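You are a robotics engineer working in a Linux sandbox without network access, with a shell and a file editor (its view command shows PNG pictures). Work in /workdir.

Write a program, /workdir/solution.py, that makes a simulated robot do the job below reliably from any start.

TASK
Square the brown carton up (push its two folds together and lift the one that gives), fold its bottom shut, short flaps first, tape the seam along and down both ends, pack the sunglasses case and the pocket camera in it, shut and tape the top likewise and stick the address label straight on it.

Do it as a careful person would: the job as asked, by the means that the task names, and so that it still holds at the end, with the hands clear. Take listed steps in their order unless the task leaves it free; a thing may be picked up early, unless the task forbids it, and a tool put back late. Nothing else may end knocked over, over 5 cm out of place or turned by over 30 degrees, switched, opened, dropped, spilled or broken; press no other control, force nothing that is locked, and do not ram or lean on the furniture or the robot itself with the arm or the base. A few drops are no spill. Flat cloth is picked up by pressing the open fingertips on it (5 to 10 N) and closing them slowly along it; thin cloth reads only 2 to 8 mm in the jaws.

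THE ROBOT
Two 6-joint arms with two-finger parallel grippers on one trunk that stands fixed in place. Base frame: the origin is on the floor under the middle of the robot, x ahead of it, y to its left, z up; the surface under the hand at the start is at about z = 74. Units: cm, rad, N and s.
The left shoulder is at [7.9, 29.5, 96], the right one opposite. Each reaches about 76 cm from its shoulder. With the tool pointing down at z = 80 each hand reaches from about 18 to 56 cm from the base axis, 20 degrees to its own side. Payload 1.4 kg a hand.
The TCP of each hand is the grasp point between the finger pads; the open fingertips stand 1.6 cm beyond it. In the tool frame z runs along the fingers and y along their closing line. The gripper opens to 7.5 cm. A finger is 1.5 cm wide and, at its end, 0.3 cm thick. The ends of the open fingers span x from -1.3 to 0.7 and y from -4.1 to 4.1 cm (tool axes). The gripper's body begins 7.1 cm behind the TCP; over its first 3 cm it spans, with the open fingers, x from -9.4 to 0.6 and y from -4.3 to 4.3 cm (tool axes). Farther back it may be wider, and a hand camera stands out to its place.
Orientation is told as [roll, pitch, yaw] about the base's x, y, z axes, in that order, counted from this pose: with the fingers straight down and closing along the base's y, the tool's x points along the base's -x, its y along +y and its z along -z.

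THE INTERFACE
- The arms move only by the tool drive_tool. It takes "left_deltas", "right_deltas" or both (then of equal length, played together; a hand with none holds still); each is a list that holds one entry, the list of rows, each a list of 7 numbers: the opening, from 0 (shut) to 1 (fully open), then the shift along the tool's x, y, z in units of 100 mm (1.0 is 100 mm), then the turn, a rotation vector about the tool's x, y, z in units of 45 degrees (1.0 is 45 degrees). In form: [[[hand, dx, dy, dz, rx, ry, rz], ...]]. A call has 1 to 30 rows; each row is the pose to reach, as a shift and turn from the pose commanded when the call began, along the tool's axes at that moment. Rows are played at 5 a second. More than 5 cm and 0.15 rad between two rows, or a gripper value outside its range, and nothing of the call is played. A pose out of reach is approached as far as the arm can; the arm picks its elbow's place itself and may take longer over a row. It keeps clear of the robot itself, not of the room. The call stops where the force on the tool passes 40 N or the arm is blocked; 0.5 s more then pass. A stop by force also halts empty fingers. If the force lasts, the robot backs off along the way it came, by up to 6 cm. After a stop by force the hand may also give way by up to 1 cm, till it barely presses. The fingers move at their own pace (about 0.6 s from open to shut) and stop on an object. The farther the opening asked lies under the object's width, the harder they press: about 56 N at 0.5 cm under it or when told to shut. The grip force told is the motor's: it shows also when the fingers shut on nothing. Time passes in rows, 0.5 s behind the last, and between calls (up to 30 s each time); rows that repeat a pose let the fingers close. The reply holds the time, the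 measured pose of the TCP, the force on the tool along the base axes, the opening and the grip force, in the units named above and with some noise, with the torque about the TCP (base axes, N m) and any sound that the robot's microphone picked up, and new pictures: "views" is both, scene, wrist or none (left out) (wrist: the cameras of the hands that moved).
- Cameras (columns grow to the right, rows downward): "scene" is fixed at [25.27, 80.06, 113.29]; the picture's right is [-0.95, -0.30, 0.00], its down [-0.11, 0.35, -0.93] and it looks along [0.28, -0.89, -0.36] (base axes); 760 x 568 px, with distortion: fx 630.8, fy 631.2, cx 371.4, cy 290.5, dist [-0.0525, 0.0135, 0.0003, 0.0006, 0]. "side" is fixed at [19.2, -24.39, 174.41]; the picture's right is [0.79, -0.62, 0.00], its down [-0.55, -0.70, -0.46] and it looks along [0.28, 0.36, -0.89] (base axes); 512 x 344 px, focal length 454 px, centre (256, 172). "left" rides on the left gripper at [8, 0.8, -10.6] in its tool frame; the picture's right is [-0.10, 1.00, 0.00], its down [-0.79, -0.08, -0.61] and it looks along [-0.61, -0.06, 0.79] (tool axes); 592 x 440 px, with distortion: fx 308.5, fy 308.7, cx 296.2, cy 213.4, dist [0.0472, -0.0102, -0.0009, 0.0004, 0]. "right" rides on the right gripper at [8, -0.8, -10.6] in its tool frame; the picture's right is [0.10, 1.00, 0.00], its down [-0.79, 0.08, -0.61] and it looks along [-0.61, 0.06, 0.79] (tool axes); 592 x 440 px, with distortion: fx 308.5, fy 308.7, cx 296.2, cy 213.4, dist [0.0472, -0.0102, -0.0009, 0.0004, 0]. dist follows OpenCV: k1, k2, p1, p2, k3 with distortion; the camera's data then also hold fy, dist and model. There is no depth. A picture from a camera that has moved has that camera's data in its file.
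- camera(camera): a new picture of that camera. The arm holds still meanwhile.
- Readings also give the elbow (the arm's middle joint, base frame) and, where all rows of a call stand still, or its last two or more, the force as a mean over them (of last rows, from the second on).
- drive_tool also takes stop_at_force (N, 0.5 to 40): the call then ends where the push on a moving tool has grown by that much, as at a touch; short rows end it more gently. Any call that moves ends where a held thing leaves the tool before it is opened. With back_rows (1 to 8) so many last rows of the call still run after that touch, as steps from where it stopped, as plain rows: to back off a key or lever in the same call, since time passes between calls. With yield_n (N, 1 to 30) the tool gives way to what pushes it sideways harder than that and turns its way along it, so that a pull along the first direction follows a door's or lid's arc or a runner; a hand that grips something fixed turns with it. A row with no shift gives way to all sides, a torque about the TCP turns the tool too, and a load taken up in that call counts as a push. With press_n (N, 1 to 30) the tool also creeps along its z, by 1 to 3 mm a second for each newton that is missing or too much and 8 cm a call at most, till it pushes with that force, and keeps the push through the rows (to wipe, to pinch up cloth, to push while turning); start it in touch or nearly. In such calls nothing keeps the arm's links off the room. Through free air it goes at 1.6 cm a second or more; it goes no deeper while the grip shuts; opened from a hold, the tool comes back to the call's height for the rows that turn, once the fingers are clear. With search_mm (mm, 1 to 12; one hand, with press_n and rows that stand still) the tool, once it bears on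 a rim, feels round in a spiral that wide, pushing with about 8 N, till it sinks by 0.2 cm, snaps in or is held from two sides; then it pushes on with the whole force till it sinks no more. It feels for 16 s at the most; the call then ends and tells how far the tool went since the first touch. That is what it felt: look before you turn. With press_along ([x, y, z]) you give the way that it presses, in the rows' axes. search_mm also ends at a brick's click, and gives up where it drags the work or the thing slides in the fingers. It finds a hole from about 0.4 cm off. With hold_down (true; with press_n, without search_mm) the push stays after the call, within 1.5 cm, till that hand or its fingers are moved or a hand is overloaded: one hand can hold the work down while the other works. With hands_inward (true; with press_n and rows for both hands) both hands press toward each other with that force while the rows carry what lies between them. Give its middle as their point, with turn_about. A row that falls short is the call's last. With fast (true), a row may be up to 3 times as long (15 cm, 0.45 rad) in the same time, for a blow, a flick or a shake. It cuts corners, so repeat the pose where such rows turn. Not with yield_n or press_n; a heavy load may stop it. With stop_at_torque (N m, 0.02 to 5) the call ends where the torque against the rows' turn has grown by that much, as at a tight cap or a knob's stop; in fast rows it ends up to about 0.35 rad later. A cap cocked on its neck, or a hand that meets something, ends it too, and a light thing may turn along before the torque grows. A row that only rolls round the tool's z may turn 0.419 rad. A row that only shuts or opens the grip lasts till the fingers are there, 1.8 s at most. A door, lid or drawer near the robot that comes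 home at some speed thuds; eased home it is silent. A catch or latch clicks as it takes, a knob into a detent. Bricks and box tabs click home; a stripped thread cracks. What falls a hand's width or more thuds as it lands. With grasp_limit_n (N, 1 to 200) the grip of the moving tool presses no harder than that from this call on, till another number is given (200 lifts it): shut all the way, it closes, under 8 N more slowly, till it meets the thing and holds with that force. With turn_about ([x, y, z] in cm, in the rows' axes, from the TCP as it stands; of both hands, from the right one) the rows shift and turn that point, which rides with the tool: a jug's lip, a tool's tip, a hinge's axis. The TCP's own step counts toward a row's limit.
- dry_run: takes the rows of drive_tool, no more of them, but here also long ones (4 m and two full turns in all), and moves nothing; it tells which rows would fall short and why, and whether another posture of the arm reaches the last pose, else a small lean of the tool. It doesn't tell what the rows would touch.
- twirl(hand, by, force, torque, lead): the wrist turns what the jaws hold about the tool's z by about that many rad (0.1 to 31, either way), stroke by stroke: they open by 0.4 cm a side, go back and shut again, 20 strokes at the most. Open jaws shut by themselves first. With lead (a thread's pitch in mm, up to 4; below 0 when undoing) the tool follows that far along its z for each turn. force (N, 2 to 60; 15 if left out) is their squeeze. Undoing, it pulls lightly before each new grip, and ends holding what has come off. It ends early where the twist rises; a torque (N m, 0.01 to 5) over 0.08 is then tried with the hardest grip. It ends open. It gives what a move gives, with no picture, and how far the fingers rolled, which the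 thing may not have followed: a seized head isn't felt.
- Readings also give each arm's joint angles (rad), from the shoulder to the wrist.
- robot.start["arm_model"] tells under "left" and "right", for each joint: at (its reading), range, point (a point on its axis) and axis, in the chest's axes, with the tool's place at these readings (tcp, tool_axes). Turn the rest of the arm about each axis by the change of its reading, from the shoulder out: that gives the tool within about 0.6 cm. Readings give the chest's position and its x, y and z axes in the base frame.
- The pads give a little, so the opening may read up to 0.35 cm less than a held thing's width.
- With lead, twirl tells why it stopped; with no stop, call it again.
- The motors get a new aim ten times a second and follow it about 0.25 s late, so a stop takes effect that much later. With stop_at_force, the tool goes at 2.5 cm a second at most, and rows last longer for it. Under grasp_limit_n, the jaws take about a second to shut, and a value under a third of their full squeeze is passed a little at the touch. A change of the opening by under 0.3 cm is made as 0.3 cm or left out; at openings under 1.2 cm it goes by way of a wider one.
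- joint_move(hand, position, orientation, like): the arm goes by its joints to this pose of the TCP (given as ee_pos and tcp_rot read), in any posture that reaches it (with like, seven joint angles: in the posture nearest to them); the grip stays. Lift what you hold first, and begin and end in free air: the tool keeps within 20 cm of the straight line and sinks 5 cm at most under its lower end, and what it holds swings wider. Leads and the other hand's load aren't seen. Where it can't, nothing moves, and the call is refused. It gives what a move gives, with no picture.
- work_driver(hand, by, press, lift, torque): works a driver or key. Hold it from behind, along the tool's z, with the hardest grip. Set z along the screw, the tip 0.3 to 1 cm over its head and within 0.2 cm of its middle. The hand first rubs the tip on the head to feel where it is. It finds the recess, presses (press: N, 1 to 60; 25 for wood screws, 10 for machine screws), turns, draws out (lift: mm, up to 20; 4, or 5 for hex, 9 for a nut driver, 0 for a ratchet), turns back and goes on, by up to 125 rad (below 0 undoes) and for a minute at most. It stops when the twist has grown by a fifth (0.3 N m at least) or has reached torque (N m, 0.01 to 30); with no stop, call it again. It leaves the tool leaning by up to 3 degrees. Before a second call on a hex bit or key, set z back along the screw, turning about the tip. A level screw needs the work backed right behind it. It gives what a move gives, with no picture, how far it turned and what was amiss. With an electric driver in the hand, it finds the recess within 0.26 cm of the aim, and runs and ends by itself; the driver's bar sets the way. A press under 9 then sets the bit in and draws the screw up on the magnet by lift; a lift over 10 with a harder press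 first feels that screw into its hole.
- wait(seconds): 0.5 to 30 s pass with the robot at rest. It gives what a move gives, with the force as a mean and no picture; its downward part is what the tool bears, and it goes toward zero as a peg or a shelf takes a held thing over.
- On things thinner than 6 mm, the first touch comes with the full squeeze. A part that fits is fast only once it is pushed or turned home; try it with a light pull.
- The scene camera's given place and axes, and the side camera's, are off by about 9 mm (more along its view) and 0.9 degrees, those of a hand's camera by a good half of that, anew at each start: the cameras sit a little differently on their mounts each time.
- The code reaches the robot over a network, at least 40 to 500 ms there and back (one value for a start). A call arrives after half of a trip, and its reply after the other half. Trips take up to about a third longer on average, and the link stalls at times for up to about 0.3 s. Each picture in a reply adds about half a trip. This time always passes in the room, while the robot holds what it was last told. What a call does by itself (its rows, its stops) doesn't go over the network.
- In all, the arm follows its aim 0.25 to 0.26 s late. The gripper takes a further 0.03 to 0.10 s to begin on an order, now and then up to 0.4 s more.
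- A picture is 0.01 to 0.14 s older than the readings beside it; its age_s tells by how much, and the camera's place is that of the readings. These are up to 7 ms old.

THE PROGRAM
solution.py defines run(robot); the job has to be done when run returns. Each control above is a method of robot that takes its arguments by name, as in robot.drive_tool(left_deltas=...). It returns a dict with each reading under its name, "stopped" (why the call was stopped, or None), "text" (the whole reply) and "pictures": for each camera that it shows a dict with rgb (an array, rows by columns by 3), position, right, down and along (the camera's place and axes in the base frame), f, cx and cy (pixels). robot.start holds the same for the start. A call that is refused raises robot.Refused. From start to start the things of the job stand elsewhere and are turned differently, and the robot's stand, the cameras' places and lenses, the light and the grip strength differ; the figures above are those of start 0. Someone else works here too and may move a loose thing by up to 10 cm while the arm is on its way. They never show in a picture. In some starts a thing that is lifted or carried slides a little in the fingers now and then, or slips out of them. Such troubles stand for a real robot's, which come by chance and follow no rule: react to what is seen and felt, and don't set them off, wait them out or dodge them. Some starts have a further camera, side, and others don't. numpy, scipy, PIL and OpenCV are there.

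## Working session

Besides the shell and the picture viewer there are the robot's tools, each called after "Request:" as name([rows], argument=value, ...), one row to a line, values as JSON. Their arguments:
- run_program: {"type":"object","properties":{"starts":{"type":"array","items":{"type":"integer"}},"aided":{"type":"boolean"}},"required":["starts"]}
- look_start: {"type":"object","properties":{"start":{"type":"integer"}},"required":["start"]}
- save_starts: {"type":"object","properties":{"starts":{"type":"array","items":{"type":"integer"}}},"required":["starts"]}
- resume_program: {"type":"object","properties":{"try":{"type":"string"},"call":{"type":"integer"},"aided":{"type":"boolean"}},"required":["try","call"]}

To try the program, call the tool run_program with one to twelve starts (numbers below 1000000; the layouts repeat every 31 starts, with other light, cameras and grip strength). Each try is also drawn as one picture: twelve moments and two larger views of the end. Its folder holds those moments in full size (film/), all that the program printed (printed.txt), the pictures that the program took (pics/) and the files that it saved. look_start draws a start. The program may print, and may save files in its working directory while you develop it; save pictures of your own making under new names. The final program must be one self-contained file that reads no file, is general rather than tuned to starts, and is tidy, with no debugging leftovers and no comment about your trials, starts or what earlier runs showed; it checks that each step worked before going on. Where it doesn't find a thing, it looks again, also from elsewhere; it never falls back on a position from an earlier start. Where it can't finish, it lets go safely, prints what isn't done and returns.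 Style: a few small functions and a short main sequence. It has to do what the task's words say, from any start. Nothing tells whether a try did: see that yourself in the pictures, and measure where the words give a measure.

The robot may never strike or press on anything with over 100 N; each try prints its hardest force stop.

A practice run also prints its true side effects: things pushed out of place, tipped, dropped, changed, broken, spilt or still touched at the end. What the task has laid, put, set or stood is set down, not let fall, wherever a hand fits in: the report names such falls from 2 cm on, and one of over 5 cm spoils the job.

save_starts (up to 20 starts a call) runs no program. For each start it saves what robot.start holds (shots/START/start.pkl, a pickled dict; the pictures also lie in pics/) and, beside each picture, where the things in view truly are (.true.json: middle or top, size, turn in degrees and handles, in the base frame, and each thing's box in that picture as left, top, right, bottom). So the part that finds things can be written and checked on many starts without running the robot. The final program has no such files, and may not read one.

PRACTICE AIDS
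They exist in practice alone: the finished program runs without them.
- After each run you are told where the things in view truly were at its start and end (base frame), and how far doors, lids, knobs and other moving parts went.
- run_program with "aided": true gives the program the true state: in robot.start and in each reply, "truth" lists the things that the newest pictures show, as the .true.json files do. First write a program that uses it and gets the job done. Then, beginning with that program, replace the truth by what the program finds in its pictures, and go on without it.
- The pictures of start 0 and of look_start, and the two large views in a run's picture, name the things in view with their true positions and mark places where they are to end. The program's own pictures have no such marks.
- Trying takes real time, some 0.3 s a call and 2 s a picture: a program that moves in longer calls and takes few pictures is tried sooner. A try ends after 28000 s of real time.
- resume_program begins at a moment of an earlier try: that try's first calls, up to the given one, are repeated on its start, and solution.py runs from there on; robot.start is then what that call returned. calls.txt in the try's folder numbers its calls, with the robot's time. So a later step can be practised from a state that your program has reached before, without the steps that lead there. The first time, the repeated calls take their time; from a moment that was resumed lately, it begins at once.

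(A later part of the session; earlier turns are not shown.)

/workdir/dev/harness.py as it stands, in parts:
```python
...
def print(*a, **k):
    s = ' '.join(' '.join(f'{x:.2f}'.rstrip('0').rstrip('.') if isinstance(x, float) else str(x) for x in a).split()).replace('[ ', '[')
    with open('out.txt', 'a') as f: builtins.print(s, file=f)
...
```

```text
truly, at the end (base frame, cm): brown carton middle [45.8, -4.0, 79.2], turned -130.0 degrees; sunglasses case middle [37.2, 3.5, 76.6], turned -129.0 degrees; brown carton inside top [40.4, 0.6, 74.8], turned -130.0 degrees; pocket camera middle [43.6, -1.0, 76.4], turned 50.0 degrees; address label middle [41.9, -1.2, 84.5], turned -39.0 degrees; brown carton right top flap middle [35.9, -4.5, 83.9], turned to 90.0 degrees (shut 90.0, open 0.0); brown carton back top flap middle [37.4, 2.7, 84.3], turned to 90.2 degrees (shut 90.0, open 0.0); brown carton right wall middle [33.7, -7.3, 79.2], turned to 88.8 degrees (shut 90.0, open 0.0); brown carton back wall middle [34.7, 5.1, 79.2], turned to 91.2 degrees (shut 90.0, open 0.0); brown carton front top flap middle [43.1, -1.7, 84.3], turned to 90.3 degrees (shut 90.0, open 0.0); brown carton left top flap middle [44.6, 5.5, 83.9], turned to 90.0 degrees (shut 90.0, open 0.0); brown carton left wall middle [46.8, 8.3, 79.2], turned to 88.8 degrees (shut 90.0, open 0.0); brown carton back bottom flap middle [37.4, 2.7, 74.2], turned to 90.0 degrees (shut 90.0, open 0.0); brown carton left bottom flap middle [44.6, 5.5, 74.5], turned to 89.7 degrees (shut 90.0, open 0.0); brown carton front bottom flap middle [43.1, -1.7, 74.2], turned to 90.0 degrees (shut 90.0, open 0.0)
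truly, parts that move: brown carton front bottom flap turns from 90 (shut) to 0 (open) degrees: 0 at the start, 0 to 90.3 on the way, 90 at the end; brown carton left bottom flap turns from 90 (shut) to 0 (open) degrees: 0 at the start, 0 to 147.7 on the way, 89.7 at the end; brown carton back bottom flap turns from 90 (shut) to 0 (open) degrees: 0 at the start, -6 to 90.3 on the way, 90 at the end; brown carton left wall turns from 90 (shut) to 0 (open) degrees: 2 at the start, 2 to 135 on the way, 88.8 at the end; brown carton right bottom flap turns from 90 (shut) to 0 (open) degrees: -0 at the start, -0 to 148.2 on the way, 89.7 at the end; brown carton back wall turns from 90 (shut) to 0 (open) degrees: 178 at the start, 45 to 178 on the way, 91.2 at the end; brown carton right wall turns from 90 (shut) to 0 (open) degrees: 2 at the start, 2 to 135 on the way, 88.8 at the end; brown carton left top flap turns from 90 (shut) to 0 (open) degrees: 0 at the start, 0 to 138.2 on the way, 90 at the end
The carton is packed, taped and labelled.

start 116: the program ran to its end; ended at 1782 s after 1044 calls; force stops 0; side effects: none; picture: runs/083_start116/film.png
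truly, at the start (base frame, cm): brown carton middle [51.2, 27.0, 74.2], turned -80.0 degrees; sunglasses case middle [56.6, -16.9, 77.1], turned 104.0 degrees; brown carton inside top [46.8, 26.2, 81.3], turned -80.0 degrees; pocket camera middle [64.6, -14.9, 76.9], turned 104.0 degrees; address label middle [45.2, -19.8, 82.7], turned 104.0 degrees; brown carton back bottom flap middle [45.3, 11.7, 75.1], turned to 0.0 degrees (shut 90.0, open 0.0); brown carton front bottom flap middle [42.7, 25.5, 74.2], turned to 0.0 degrees (shut 90.0, open 0.0); brown carton left bottom flap middle [42.5, 28.5, 74.8], turned to 0.0 degrees (shut 90.0, open 0.0); label feeder middle [42.6, -20.5, 78.9], turned 104.0 degrees; brown carton back wall middle [53.7, 13.3, 75.1], turned to 178.0 degrees (shut 90.0, open 0.0); brown carton right wall middle [54.3, 10.3, 74.4], turned to 2.0 degrees (shut 90.0, open 0.0); brown carton left wall middle [50.7, 30.0, 74.8], turned to 2.0 degrees (shut 90.0, open 0.0); brown carton back top flap middle [62.2, 14.8, 75.1], turned to 0.0 degrees (shut 90.0, open 0.0); brown carton right top flap middle [62.4, 11.8, 74.4], turned to -0.0 degrees (shut 90.0, open 0.0); brown carton front top flap middle [59.7, 28.6, 74.2], turned to 0.0 degrees (shut 90.0, open 0.0); brown carton left top flap middle [58.8, 31.5, 74.8], turned to 0.0 degrees (shut 90.0, open 0.0)
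truly, at the end (base frame, cm): brown carton middle [46.0, 8.1, 79.2], turned -132.0 degrees; sunglasses case middle [36.3, 14.5, 76.6], turned 47.0 degrees; pocket camera middle [43.8, 11.3, 76.4], turned 47.0 degrees; address label middle [39.1, 14.3, 84.5], turned 144.0 degrees; brown carton back top flap middle [37.7, 15.1, 84.3], turned to 90.3 degrees (shut 90.0, open 0.0); brown carton right top flap middle [36.0, 8.0, 83.9], turned to 89.9 degrees (shut 90.0, open 0.0); brown carton back wall middle [35.1, 17.5, 79.2], turned to 91.6 degrees (shut 90.0, open 0.0); brown carton front top flap middle [43.3, 10.5, 84.3], turned to 90.2 degrees (shut 90.0, open 0.0); brown carton right wall middle [33.7, 5.3, 79.2], turned to 88.4 degrees (shut 90.0, open 0.0); brown carton left top flap middle [45.1, 17.7, 83.9], turned to 89.9 degrees (shut 90.0, open 0.0); label feeder middle [42.6, -20.5, 78.9], turned 104.0 degrees; brown carton back bottom flap middle [37.7, 15.1, 74.2], turned to 90.0 degrees (shut 90.0, open 0.0); brown carton left wall middle [47.4, 20.4, 79.2], turned to 88.4 degrees (shut 90.0, open 0.0); brown carton front bottom flap middle [43.3, 10.5, 74.2], turned to 90.0 degrees (shut 90.0, open 0.0); brown carton left bottom flap middle [45.1, 17.7, 74.5], turned to 89.7 degrees (shut 90.0, open 0.0)
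truly, parts that move: brown carton back bottom flap turns from 90 (shut) to 0 (open) degrees: 0 at the start, -5.7 to 90.3 on the way, 90 at the end; brown carton front bottom flap turns from 90 (shut) to 0 (open) degrees: 0 at the start, 0 to 90.3 on the way, 90 at the end; brown carton left bottom flap turns from 90 (shut) to 0 (open) degrees: 0 at the start, 0 to 147.6 on the way, 89.7 at the end; brown carton back wall turns from 90 (shut) to 0 (open) degrees: 178 at the start, 45 to 178 on the way, 91.6 at the end; brown carton right wall turns from 90 (shut) to 0 (open) degrees: 2 at the start, 2 to 135 on the way, 88.4 at the end; brown carton left wall turns from 90 (shut) to 0 (open) degrees: 2 at the start, 2 to 135 on the way, 88.4 at the end; brown carton back top flap turns from 90 (shut) to 0 (open) degrees: 0 at the start, -1.1 to 90.3 on the way, 90.3 at the end; brown carton right top flap turns from 90 (shut) to 0 (open) degrees: -0 at the start, -0 to 138.1 on the way, 89.9 at the end
pack_case: the fingers did not get round the case
pack_case: the fingers did not get round the case
pack_camera: stopped in row 9 (right hand): the held thing left the tool; the commanded pose is now the measured one
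The carton is packed, taped and labelled.

start 117: the program ran to its end; ended at 1608 s after 873 calls; force stops 0; side effects: none; picture: runs/083_start117/film.png
truly, at the start (base frame, cm): brown carton middle [40.7, 20.4, 74.2], turned -93.0 degrees; sunglasses case middle [49.4, -22.3, 77.1], turned 116.0 degrees; brown carton inside top [36.3, 20.7, 81.3], turned -93.0 degrees; pocket camera middle [56.9, -18.6, 76.9], turned 116.0 degrees; address label middle [38.8, -27.5, 82.7], turned 116.0 degrees; brown carton back bottom flap middle [31.3, 6.9, 75.1], turned to 0.0 degrees (shut 90.0, open 0.0); brown carton front bottom flap middle [32.1, 20.9, 74.2], turned to 0.0 degrees (shut 90.0, open 0.0); brown carton left bottom flap middle [32.7, 23.9, 74.8], turned to 0.0 degrees (shut 90.0, open 0.0); brown carton back wall middle [39.9, 6.4, 75.1], turned to 178.0 degrees (shut 90.0, open 0.0); brown carton left wall middle [40.9, 23.4, 74.8], turned to 2.0 degrees (shut 90.0, open 0.0); brown carton right wall middle [39.7, 3.4, 74.4], turned to 2.0 degrees (shut 90.0, open 0.0); label feeder middle [36.5, -28.7, 78.9], turned 116.0 degrees; brown carton back top flap middle [48.5, 5.9, 75.1], turned to 0.0 degrees (shut 90.0, open 0.0); brown carton front top flap middle [49.3, 19.9, 74.2], turned to 0.0 degrees (shut 90.0, open 0.0); brown carton left top flap middle [49.1, 22.9, 74.8], turned to 0.0 degrees (shut 90.0, open 0.0); brown carton right top flap middle [47.9, 2.9, 74.4], turned to -0.0 degrees (shut 90.0, open 0.0)
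truly, at the end (base frame, cm): brown carton middle [45.0, -0.7, 79.2], turned -129.0 degrees; sunglasses case middle [36.6, 6.9, 76.6], turned 50.0 degrees; brown carton inside top [39.4, 3.8, 74.8], turned -129.0 degrees; pocket camera middle [42.6, 2.1, 76.4], turned 50.0 degrees; address label middle [37.8, 5.1, 84.5], turned 145.0 degrees; brown carton back top flap middle [36.4, 5.9, 84.3], turned to 90.3 degrees (shut 90.0, open 0.0); brown carton right top flap middle [35.1, -1.4, 83.9], turned to 89.9 degrees (shut 90.0, open 0.0); brown carton back wall middle [33.7, 8.1, 79.2], turned to 91.2 degrees (shut 90.0, open 0.0); brown carton left top flap middle [43.6, 8.8, 83.9], turned to 89.9 degrees (shut 90.0, open 0.0); brown carton right wall middle [32.9, -4.2, 79.2], turned to 88.8 degrees (shut 90.0, open 0.0); brown carton front top flap middle [42.2, 1.5, 84.3], turned to 90.2 degrees (shut 90.0, open 0.0); label feeder middle [37.2, -29.6, 78.9], turned 109.0 degrees; brown carton left wall middle [45.7, 11.6, 79.2], turned to 88.8 degrees (shut 90.0, open 0.0); brown carton back bottom flap middle [36.4, 5.9, 74.2], turned to 90.0 degrees (shut 90.0, open 0.0); brown carton left bottom flap middle [43.6, 8.8, 74.5], turned to 89.7 degrees (shut 90.0, open 0.0); brown carton front bottom flap middle [42.2, 1.5, 74.2], turned to 90.0 degrees (shut 90.0, open 0.0)
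truly, parts that move: brown carton back bottom flap turns from 90 (shut) to 0 (open) degrees: 0 at the start, -12.5 to 90.3 on the way, 90 at the end; brown carton front bottom flap turns from 90 (shut) to 0 (open) degrees: 0 at the start, 0 to 90.4 on the way, 90 at the end; brown carton left bottom flap turns from 90 (shut) to 0 (open) degrees: 0 at the start, 0 to 147.2 on the way, 89.7 at the end; brown carton back wall turns from 90 (shut) to 0 (open) degrees: 178 at the start, 45 to 178 on the way, 91.2 at the end; brown carton left wall turns from 90 (shut) to 0 (open) degrees: 2 at the start, 2 to 135 on the way, 88.8 at the end; brown carton right wall turns from 90 (shut) to 0 (open) degrees: 2 at the start, 2 to 135 on the way, 88.8 at the end; brown carton back top flap turns from 90 (shut) to 0 (open) degrees: 0 at the start, -0.8 to 90.3 on the way, 90.3 at the end; brown carton front top flap turns from 90 (shut) to 0 (open) degrees: 0 at the start, -2.2 to 90.3 on the way, 90.2 at the end
The carton is packed, taped and labelled.

start 120: the program ran to its end; ended at 1410 s after 869 calls; force stops 0; side effects: none; picture: runs/083_start120/film.png
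truly, at the start (base frame, cm): brown carton middle [46.1, 19.8, 74.2], turned -90.0 degrees; sunglasses case middle [38.5, -19.0, 77.1], turned -107.0 degrees; brown carton inside top [41.7, 19.8, 81.3], turned -90.0 degrees; pocket camera middle [30.6, -16.6, 76.9], turned -107.0 degrees; address label middle [49.8, -22.4, 82.7], turned -107.0 degrees; brown carton front bottom flap middle [37.5, 19.8, 74.2], turned to 0.0 degrees (shut 90.0, open 0.0); brown carton back bottom flap middle [37.5, 5.8, 75.1], turned to 0.0 degrees (shut 90.0, open 0.0); brown carton left bottom flap middle [37.9, 22.8, 74.8], turned to 0.0 degrees (shut 90.0, open 0.0); brown carton right bottom flap middle [37.9, 2.8, 74.4], turned to -0.0 degrees (shut 90.0, open 0.0); brown carton back wall middle [46.2, 5.8, 75.1], turned to 178.0 degrees (shut 90.0, open 0.0); brown carton left wall middle [46.1, 22.8, 74.8], turned to 2.0 degrees (shut 90.0, open 0.0); brown carton right wall middle [46.2, 2.7, 74.4], turned to 2.0 degrees (shut 90.0, open 0.0); brown carton left top flap middle [54.4, 22.8, 74.8], turned to 0.0 degrees (shut 90.0, open 0.0); brown carton front top flap middle [54.8, 19.8, 74.2], turned to 0.0 degrees (shut 90.0, open 0.0); brown carton back top flap middle [54.8, 5.8, 75.1], turned to 0.0 degrees (shut 90.0, open 0.0); brown carton right top flap middle [54.4, 2.8, 74.4], turned to -0.0 degrees (shut 90.0, open 0.0)
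truly, at the end (base frame, cm): brown carton middle [44.8, -0.2, 79.2], turned -132.0 degrees; sunglasses case middle [36.9, 7.9, 76.6], turned 46.0 degrees; pocket camera middle [42.3, 2.4, 76.4], turned 45.0 degrees; address label middle [40.8, 3.1, 84.5], turned -43.0 degrees; brown carton back top flap middle [36.7, 6.9, 84.3], turned to 90.3 degrees (shut 90.0, open 0.0); brown carton right top flap middle [34.9, -0.3, 83.9], turned to 90.0 degrees (shut 90.0, open 0.0); brown carton back wall middle [34.1, 9.3, 79.2], turned to 91.1 degrees (shut 90.0, open 0.0); brown carton left top flap middle [44.0, 9.4, 83.9], turned to 90.0 degrees (shut 90.0, open 0.0); brown carton right wall middle [32.6, -2.9, 79.2], turned to 88.9 degrees (shut 90.0, open 0.0); brown carton front top flap middle [42.2, 2.3, 84.3], turned to 90.3 degrees (shut 90.0, open 0.0); brown carton left wall middle [46.3, 12.1, 79.2], turned to 88.9 degrees (shut 90.0, open 0.0); brown carton back bottom flap middle [36.7, 6.9, 74.2], turned to 90.0 degrees (shut 90.0, open 0.0); lost property board middle [42.8, -20.3, 74.6], turned -107.0 degrees; brown carton left bottom flap middle [44.0, 9.4, 74.5], turned to 89.7 degrees (shut 90.0, open 0.0); brown carton front bottom flap middle [42.2, 2.3, 74.2], turned to 90.0 degrees (shut 90.0, open 0.0); label feeder middle [52.3, -23.2, 78.9], turned -107.0 degrees
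truly, parts that move: brown carton front bottom flap turns from 90 (shut) to 0 (open) degrees: 0 at the start, 0 to 90.4 on the way, 90 at the end; brown carton back bottom flap turns from 90 (shut) to 0 (open) degrees: 0 at the start, -5.6 to 90.3 on the way, 90 at the end; brown carton left bottom flap turns from 90 (shut) to 0 (open) degrees: 0 at the start, 0 to 146.7 on the way, 89.7 at the end; brown carton right bottom flap turns from 90 (shut) to 0 (open) degrees: -0 at the start, -0 to 146.7 on the way, 89.7 at the end; brown carton back wall turns from 90 (shut) to 0 (open) degrees: 178 at the start, 45 to 178 on the way, 91.1 at the end; brown carton left wall turns from 90 (shut) to 0 (open) degrees: 2 at the start, 2 to 135 on the way, 88.9 at the end; brown carton right wall turns from 90 (shut) to 0 (open) degrees: 2 at the start, 2 to 135 on the way, 88.9 at the end; brown carton left top flap turns from 90 (shut) to 0 (open) degrees: 0 at the start, 0 to 138.2 on the way, 90 at the end
The carton is packed, taped and labelled.

start 121: the program ran to its end; ended at 1431 s after 901 calls; force stops 0; side effects: none; picture: runs/083_start121/film.png
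truly, at the start (base frame, cm): brown carton middle [44.3, 16.4, 74.2], turned -90.0 degrees; sunglasses case middle [37.7, -19.9, 77.1], turned -93.0 degrees; brown carton inside top [39.9, 16.4, 81.3], turned -90.0 degrees; pocket camera middle [29.4, -19.5, 76.9], turned -93.0 degrees; address label middle [49.4, -20.5, 82.7], turned -93.0 degrees; brown carton left bottom flap middle [36.1, 19.4, 74.8], turned to 0.0 degrees (shut 90.0, open 0.0); brown carton front bottom flap middle [35.7, 16.3, 74.2], turned to 0.0 degrees (shut 90.0, open 0.0); brown carton left wall middle [44.3, 19.4, 74.8], turned to 2.0 degrees (shut 90.0, open 0.0); brown carton back bottom flap middle [35.8, 2.4, 75.1], turned to 0.0 degrees (shut 90.0, open 0.0); blue tape gun middle [38.9, 37.4, 78.1], turned 4.0 degrees; brown carton left top flap middle [52.6, 19.5, 74.8], turned to 0.0 degrees (shut 90.0, open 0.0); brown carton back wall middle [44.4, 2.4, 75.1], turned to 178.0 degrees (shut 90.0, open 0.0); brown carton front top flap middle [53.0, 16.5, 74.2], turned to 0.0 degrees (shut 90.0, open 0.0); tape gun board middle [39.6, 37.4, 74.6], turned -86.0 degrees; brown carton right bottom flap middle [36.2, -0.7, 74.4], turned to -0.0 degrees (shut 90.0, open 0.0); brown carton right wall middle [44.5, -0.6, 74.4], turned to 2.0 degrees (shut 90.0, open 0.0)
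truly, at the end (base frame, cm): brown carton middle [44.1, -0.1, 79.2], turned -129.0 degrees; sunglasses case middle [35.5, 7.0, 76.6], turned 52.0 degrees; brown carton inside top [38.5, 4.4, 74.8], turned -129.0 degrees; pocket camera middle [41.7, 2.6, 76.4], turned 50.0 degrees; address label middle [40.3, 2.8, 84.5], turned -39.0 degrees; brown carton back top flap middle [35.5, 6.4, 84.3], turned to 90.2 degrees (shut 90.0, open 0.0); brown carton right top flap middle [34.2, -0.9, 83.9], turned to 90.0 degrees (shut 90.0, open 0.0); brown carton back wall middle [32.7, 8.6, 79.2], turned to 91.4 degrees (shut 90.0, open 0.0); brown carton left top flap middle [42.6, 9.4, 83.9], turned to 90.0 degrees (shut 90.0, open 0.0); brown carton right wall middle [32.0, -3.7, 79.2], turned to 88.6 degrees (shut 90.0, open 0.0); brown carton front top flap middle [41.3, 2.1, 84.3], turned to 90.3 degrees (shut 90.0, open 0.0); brown carton left wall middle [44.7, 12.2, 79.2], turned to 88.6 degrees (shut 90.0, open 0.0); brown carton back bottom flap middle [35.5, 6.4, 74.2], turned to 90.0 degrees (shut 90.0, open 0.0); lost property board middle [42.1, -20.1, 74.6], turned -93.0 degrees; brown carton left bottom flap middle [42.6, 9.4, 74.5], turned to 89.7 degrees (shut 90.0, open 0.0); brown carton front bottom flap middle [41.3, 2.1, 74.2], turned to 90.0 degrees (shut 90.0, open 0.0)
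truly, parts that move: brown carton left bottom flap turns from 90 (shut) to 0 (open) degrees: 0 at the start, 0 to 147.4 on the way, 89.7 at the end; brown carton front bottom flap turns from 90 (shut) to 0 (open) degrees: 0 at the start, -0.7 to 90.3 on the way, 90 at the end; brown carton left wall turns from 90 (shut) to 0 (open) degrees: 2 at the start, 2 to 135 on the way, 88.6 at the end; brown carton back bottom flap turns from 90 (shut) to 0 (open) degrees: 0 at the start, -24.1 to 90.3 on the way, 90 at the end; brown carton left top flap turns from 90 (shut) to 0 (open) degrees: 0 at the start, 0 to 138.2 on the way, 90 at the end; brown carton back wall turns from 90 (shut) to 0 (open) degrees: 178 at the start, 45 to 178 on the way, 91.4 at the end; brown carton front top flap turns from 90 (shut) to 0 (open) degrees: 0 at the start, -11.5 to 90.4 on the way, 90.3 at the end; brown carton right bottom flap turns from 90 (shut) to 0 (open) degrees: -0 at the start, -0.1 to 148.6 on the way, 89.7 at the end
The carton is packed, taped and labelled.

start 122: the program ran to its end; ended at 1668 s after 876 calls; force stops 0; side effects: none; picture: runs/083_start122/film.png
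truly, at the start (base frame, cm): brown carton middle [38.1, 20.6, 74.2], turned -58.0 degrees; sunglasses case middle [37.4, -23.5, 77.1], turned -75.0 degrees; brown carton inside top [34.3, 18.3, 81.3], turned -58.0 degrees; pocket camera middle [29.4, -25.6, 76.9], turned -75.0 degrees; address label middle [48.9, -20.5, 82.7], turned -75.0 degrees; brown carton left bottom flap middle [29.5, 18.9, 74.8], turned to 0.0 degrees (shut 90.0, open 0.0); brown carton front bottom flap middle [30.7, 16.1, 74.2], turned to 0.0 degrees (shut 90.0, open 0.0); brown carton left wall middle [36.5, 23.2, 74.8], turned to 2.0 degrees (shut 90.0, open 0.0); brown carton back bottom flap middle [38.1, 4.2, 75.1], turned to 0.0 degrees (shut 90.0, open 0.0); lost property board middle [41.8, -22.3, 74.6], turned -75.0 degrees; brown carton back wall middle [45.4, 8.7, 75.1], turned to 178.0 degrees (shut 90.0, open 0.0); brown carton right bottom flap middle [40.0, 1.8, 74.4], turned to -0.0 degrees (shut 90.0, open 0.0); label feeder middle [51.4, -19.9, 78.9], turned -75.0 degrees; brown carton left top flap middle [43.5, 27.5, 74.8], turned to 0.0 degrees (shut 90.0, open 0.0); brown carton front top flap middle [45.4, 25.2, 74.2], turned to 0.0 degrees (shut 90.0, open 0.0); brown carton back top flap middle [52.8, 13.2, 75.1], turned to 0.0 degrees (shut 90.0, open 0.0)
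truly, at the end (base frame, cm): brown carton middle [44.8, -4.2, 79.2], turned -131.0 degrees; sunglasses case middle [36.4, 3.7, 76.6], turned 50.0 degrees; brown carton inside top [39.3, 0.5, 74.8], turned -131.0 degrees; pocket camera middle [42.8, -1.1, 76.4], turned 47.0 degrees; address label middle [41.0, -1.3, 84.5], turned -39.0 degrees; brown carton right top flap middle [34.9, -4.6, 83.9], turned to 90.0 degrees (shut 90.0, open 0.0); brown carton back top flap middle [36.4, 2.7, 84.3], turned to 90.2 degrees (shut 90.0, open 0.0); brown carton right wall middle [32.6, -7.3, 79.2], turned to 89.2 degrees (shut 90.0, open 0.0); brown carton back wall middle [33.7, 5.0, 79.2], turned to 90.8 degrees (shut 90.0, open 0.0); brown carton left top flap middle [43.6, 5.4, 83.9], turned to 90.0 degrees (shut 90.0, open 0.0); brown carton front top flap middle [42.0, -1.9, 84.3], turned to 90.3 degrees (shut 90.0, open 0.0); brown carton left wall middle [45.9, 8.2, 79.2], turned to 89.2 degrees (shut 90.0, open 0.0); brown carton back bottom flap middle [36.4, 2.7, 74.2], turned to 90.0 degrees (shut 90.0, open 0.0); lost property board middle [41.8, -22.3, 74.6], turned -75.0 degrees; brown carton left bottom flap middle [43.6, 5.4, 74.5], turned to 89.7 degrees (shut 90.0, open 0.0); label feeder middle [51.4, -19.9, 78.9], turned -75.0 degrees
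truly, parts that move: brown carton left bottom flap turns from 90 (shut) to 0 (open) degrees: 0 at the start, 0 to 147.4 on the way, 89.7 at the end; brown carton front bottom flap turns from 90 (shut) to 0 (open) degrees: 0 at the start, 0 to 90.3 on the way, 90 at the end; brown carton left wall turns from 90 (shut) to 0 (open) degrees: 2 at the start, 2 to 135 on the way, 89.2 at the end; brown carton back bottom flap turns from 90 (shut) to 0 (open) degrees: 0 at the start, -13.6 to 90.4 on the way, 90 at the end; brown carton back wall turns from 90 (shut) to 0 (open) degrees: 178 at the start, 45 to 178 on the way, 90.8 at the end; brown carton right bottom flap turns from 90 (shut) to 0 (open) degrees: -0 at the start, -0 to 147.8 on the way, 89.7 at the end; brown carton left top flap turns from 90 (shut) to 0 (open) degrees: 0 at the start, 0 to 138.2 on the way, 90 at the end; brown carton front top flap turns from 90 (shut) to 0 (open) degrees: 0 at the start, -3.3 to 90.3 on the way, 90.3 at the end
The carton is packed, taped and labelled.

start 123: the program ran to its end; ended at 1580 s after 869 calls; force stops 0; side effects: none; picture: runs/083_start123/film.png
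truly, at the start (base frame, cm): brown carton middle [51.9, 10.0, 74.2], turned -95.0 degrees; sunglasses case middle [55.3, -28.4, 77.1], turned -88.0 degrees; brown carton inside top [47.5, 10.4, 81.3], turned -95.0 degrees; pocket camera middle [47.0, -28.7, 76.9], turned -88.0 degrees; address label middle [67.1, -28.0, 82.7], turned -88.0 degrees; brown carton front bottom flap middle [43.3, 10.8, 74.2], turned to 0.0 degrees (shut 90.0, open 0.0); brown carton left bottom flap middle [44.0, 13.8, 74.8], turned to 0.0 degrees (shut 90.0, open 0.0); brown carton back bottom flap middle [42.0, -3.1, 75.1], turned to 0.0 degrees (shut 90.0, open 0.0); brown carton right bottom flap middle [42.1, -6.1, 74.4], turned to -0.0 degrees (shut 90.0, open 0.0); brown carton left wall middle [52.2, 13.0, 74.8], turned to 2.0 degrees (shut 90.0, open 0.0); brown carton back wall middle [50.6, -3.9, 75.1], turned to 178.0 degrees (shut 90.0, open 0.0); brown carton right wall middle [50.3, -6.9, 74.4], turned to 2.0 degrees (shut 90.0, open 0.0); blue tape gun middle [52.0, 30.4, 78.1], turned -1.0 degrees; brown carton left top flap middle [60.4, 12.2, 74.8], turned to 0.0 degrees (shut 90.0, open 0.0); brown carton front top flap middle [60.5, 9.2, 74.2], turned to 0.0 degrees (shut 90.0, open 0.0); tape gun board middle [52.7, 30.3, 74.6], turned -91.0 degrees
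truly, at the end (base frame, cm): brown carton middle [50.0, -3.8, 79.2], turned -131.0 degrees; sunglasses case middle [41.8, 3.7, 76.6], turned 50.0 degrees; brown carton inside top [44.6, 0.9, 74.8], turned -131.0 degrees; pocket camera middle [47.8, -1.0, 76.4], turned 47.0 degrees; address label middle [45.8, -0.7, 84.5], turned -40.0 degrees; brown carton right top flap middle [40.1, -4.2, 83.9], turned to 90.0 degrees (shut 90.0, open 0.0); brown carton back top flap middle [41.6, 3.0, 84.3], turned to 90.2 degrees (shut 90.0, open 0.0); brown carton right wall middle [37.8, -7.0, 79.2], turned to 88.4 degrees (shut 90.0, open 0.0); brown carton back wall middle [38.9, 5.3, 79.2], turned to 91.6 degrees (shut 90.0, open 0.0); brown carton front top flap middle [47.3, -1.4, 84.3], turned to 90.3 degrees (shut 90.0, open 0.0); brown carton left top flap middle [48.8, 5.7, 83.9], turned to 90.0 degrees (shut 90.0, open 0.0); brown carton back bottom flap middle [41.6, 3.0, 74.2], turned to 90.0 degrees (shut 90.0, open 0.0); brown carton left wall middle [51.1, 8.5, 79.2], turned to 88.4 degrees (shut 90.0, open 0.0); brown carton left bottom flap middle [48.8, 5.7, 74.5], turned to 89.7 degrees (shut 90.0, open 0.0); brown carton front bottom flap middle [47.3, -1.4, 74.2], turned to 90.0 degrees (shut 90.0, open 0.0)
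truly, parts that move: brown carton front bottom flap turns from 90 (shut) to 0 (open) degrees: 0 at the start, -0.4 to 90.4 on the way, 90 at the end; brown carton left bottom flap turns from 90 (shut) to 0 (open) degrees: 0 at the start, 0 to 148.2 on the way, 89.7 at the end; brown carton back bottom flap turns from 90 (shut) to 0 (open) degrees: 0 at the start, -12.4 to 90.3 on the way, 90 at the end; brown carton right bottom flap turns from 90 (shut) to 0 (open) degrees: -0 at the start, -0 to 148 on the way, 89.8 at the end; brown carton left wall turns from 90 (shut) to 0 (open) degrees: 2 at the start, 2 to 135 on the way, 88.4 at the end; brown carton back wall turns from 90 (shut) to 0 (open) degrees: 178 at the start, 45 to 178 on the way, 91.6 at the end; brown carton right wall turns from 90 (shut) to 0 (open) degrees: 2 at the start, 2 to 135 on the way, 88.4 at the end; brown carton left top flap turns from 90 (shut) to 0 (open) degrees: 0 at the start, 0 to 138.2 on the way, 90 at the end
The carton is packed, taped and labelled.
```

```bash
cd /workdir && cp solution.py tmp/solution_083.py && cp -r src tmp/src_083; ls runs/083_start107 runs/083_start107/film; ls runs/083_start107/pics | grep png | tr '\n' ' '; cat runs/083_start107/pics/000_side.json
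```

```text
runs/083_start107:
calls.txt
film
film.png
pics
printed.txt
solution.py

runs/083_start107/film:
00_0s.png
01_37s.png
02_84s.png
03_145s.png
04_223s.png
05_330s.png
06_463s.png
07_634s.png
08_825s.png
09_1035s.png
10_1216s.png
11_1415s.png
000_left.png 000_right.png 000_scene.png 000_side.png 004_left.png 006_right.png 010_left.png 013_left.png 017_left.png 020_left.png 024_left.png 027_left.png 031_left.png 035_left.png 038_left.png 042_right.png 045_right.png 049_right.png 052_right.png 056_right.png 060_right.png 063_right.png 067_right.png 070_right.png 074_left.png 079_right.png 083_left.png 084_right.png 097_left.png 098_right.png 118_left.png 119_right.png 154_left.png 155_right.png 170_left.png 171_right.png 187_left.png 188_right.png 203_left.png 204_right.png 229_left.png 230_right.png 243_left.png 244_right.png 247_left.png 299_left.png 300_right.png 303_right.png 306_left.png 311_left.png 324_left.png 328_left.png 329_right.png 332_left.png 336_left.png 348_right.png 381_right.png 434_left.png 435_right.png 438_right.png 442_left.png 443_right.png 446_left.png 461_left.png 462_right.png 478_left.png 479_right.png 492_left.png 493_right.png 506_left.png 507_right.png 510_right.png 514_right.png 538_left.png 539_right.png 548_left.png 549_right.png 553_right.png 557_right.png 581_left.png 582_right.png 594_left.png 595_right.png 609_left.png 610_right.png 624_left.png 625_right.png 649_left.png 650_right.png 662_left.png 663_right.png 721_left.png 722_right.png 725_right.png 727_left.png 728_right.png 732_left.png 736_left.png 747_right.png 778_right.png 832_left.png 833_right.png 836_right.png 842_left.png 846_left.png 859_left.png 862_left.png 863_right.png 866_right.png 870_right.png 873_left.png 874_right.png 887_left.png 928_left.png 929_right.png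 931_left.png 932_right.png {"position": [24.92, -19.84, 177.23], "right": [0.6537, -0.7567, 0.0], "down": [-0.7099, -0.6133, -0.3462], "along": [0.262, 0.2263, -0.9381], "f": 415.6, "cx": 256.0, "cy": 172.0, "age_s": 0.018}
```

View /workdir/runs/083_start116/film.png

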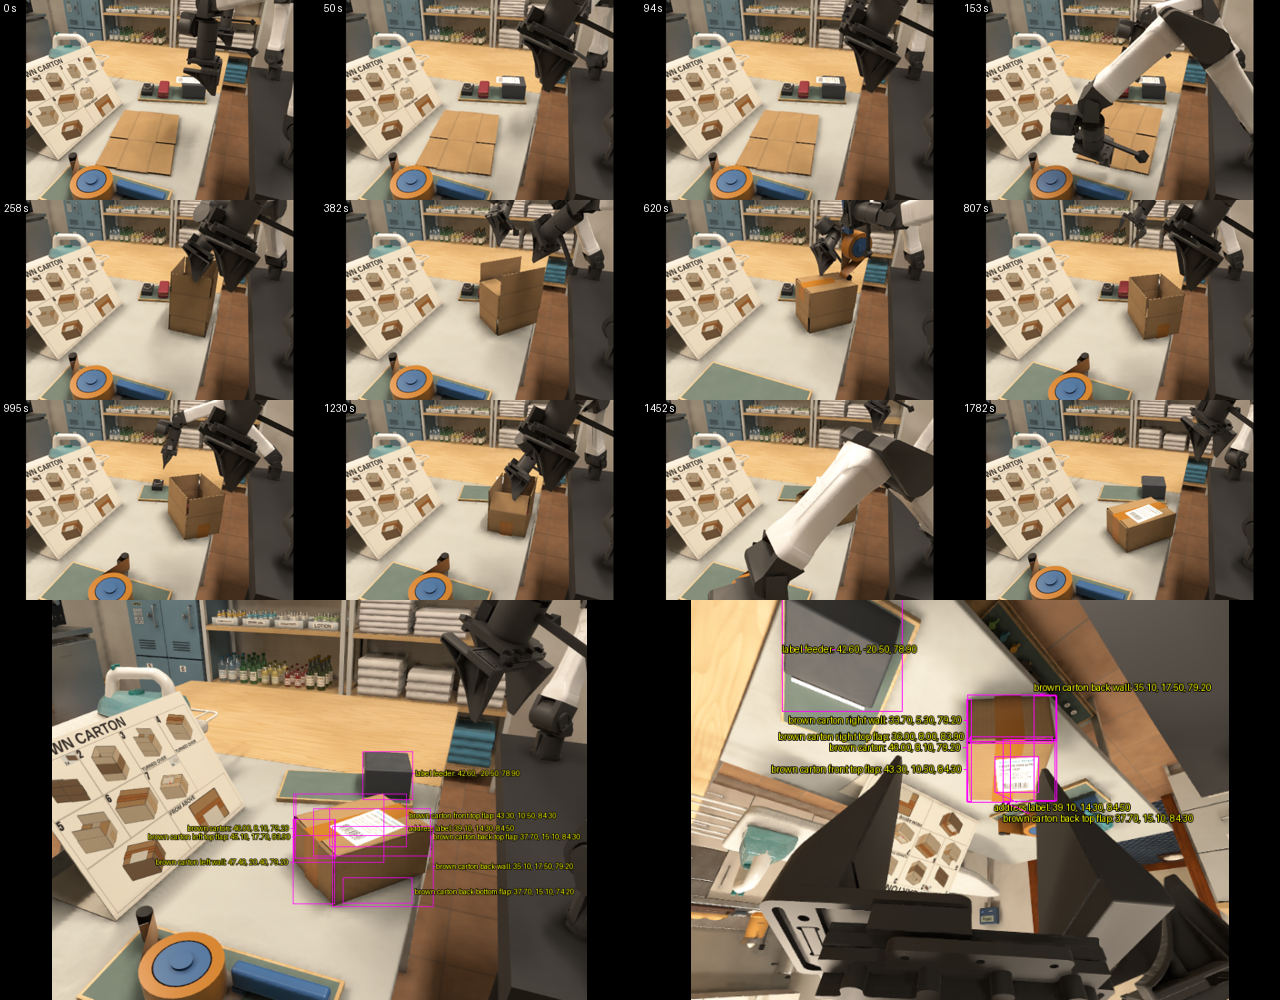

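```bash
cd /workdir && ls runs | tail -20 && ls runs/083_start107 runs/083_start107/film && ls runs/083_start107/pics | tail -20 && cmp solution.py tmp/solution_083.py && wc -l solution.py
```

```text
078_start94
078_start95
078_start96
078_start97
078_start99
079_start93
080_start102
081_start103
083_start107
083_start108
083_start110
083_start112
083_start113
083_start114
083_start116
083_start117
083_start120
083_start121
083_start122
083_start123
runs/083_start107:
calls.txt
film
film.png
pics
printed.txt
solution.py

runs/083_start107/film:
00_0s.png
01_37s.png
02_84s.png
03_145s.png
04_223s.png
05_330s.png
06_463s.png
07_634s.png
08_825s.png
09_1035s.png
10_1216s.png
11_1415s.png
863_right.json
863_right.png
866_right.json
866_right.png
870_right.json
870_right.png
873_left.json
873_left.png
874_right.json
874_right.png
887_left.json
887_left.png
928_left.json
928_left.png
929_right.json
929_right.png
931_left.json
931_left.png
932_right.json
932_right.png
1994 solution.py
```

```bash
cd /workdir && ls runs/083_start107/pics | sort -n | tail -40; cat runs/083_start107/printed.txt | tail -30; python3 -c "
from PIL import Image
print(Image.open('runs/083_start107/film/11_1415s.png').size, Image.open('runs/083_start107/film.png').size)"
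```

```text
736_left.json
736_left.png
747_right.json
747_right.png
778_right.json
778_right.png
832_left.json
832_left.png
833_right.json
833_right.png
836_right.json
836_right.png
842_left.json
842_left.png
846_left.json
846_left.png
859_left.json
859_left.png
862_left.json
862_left.png
863_right.json
863_right.png
866_right.json
866_right.png
870_right.json
870_right.png
873_left.json
873_left.png
874_right.json
874_right.png
887_left.json
887_left.png
928_left.json
928_left.png
929_right.json
929_right.png
931_left.json
931_left.png
932_right.json
932_right.png
The carton is packed, taped and labelled.
(640, 400) (1280, 1000)
```

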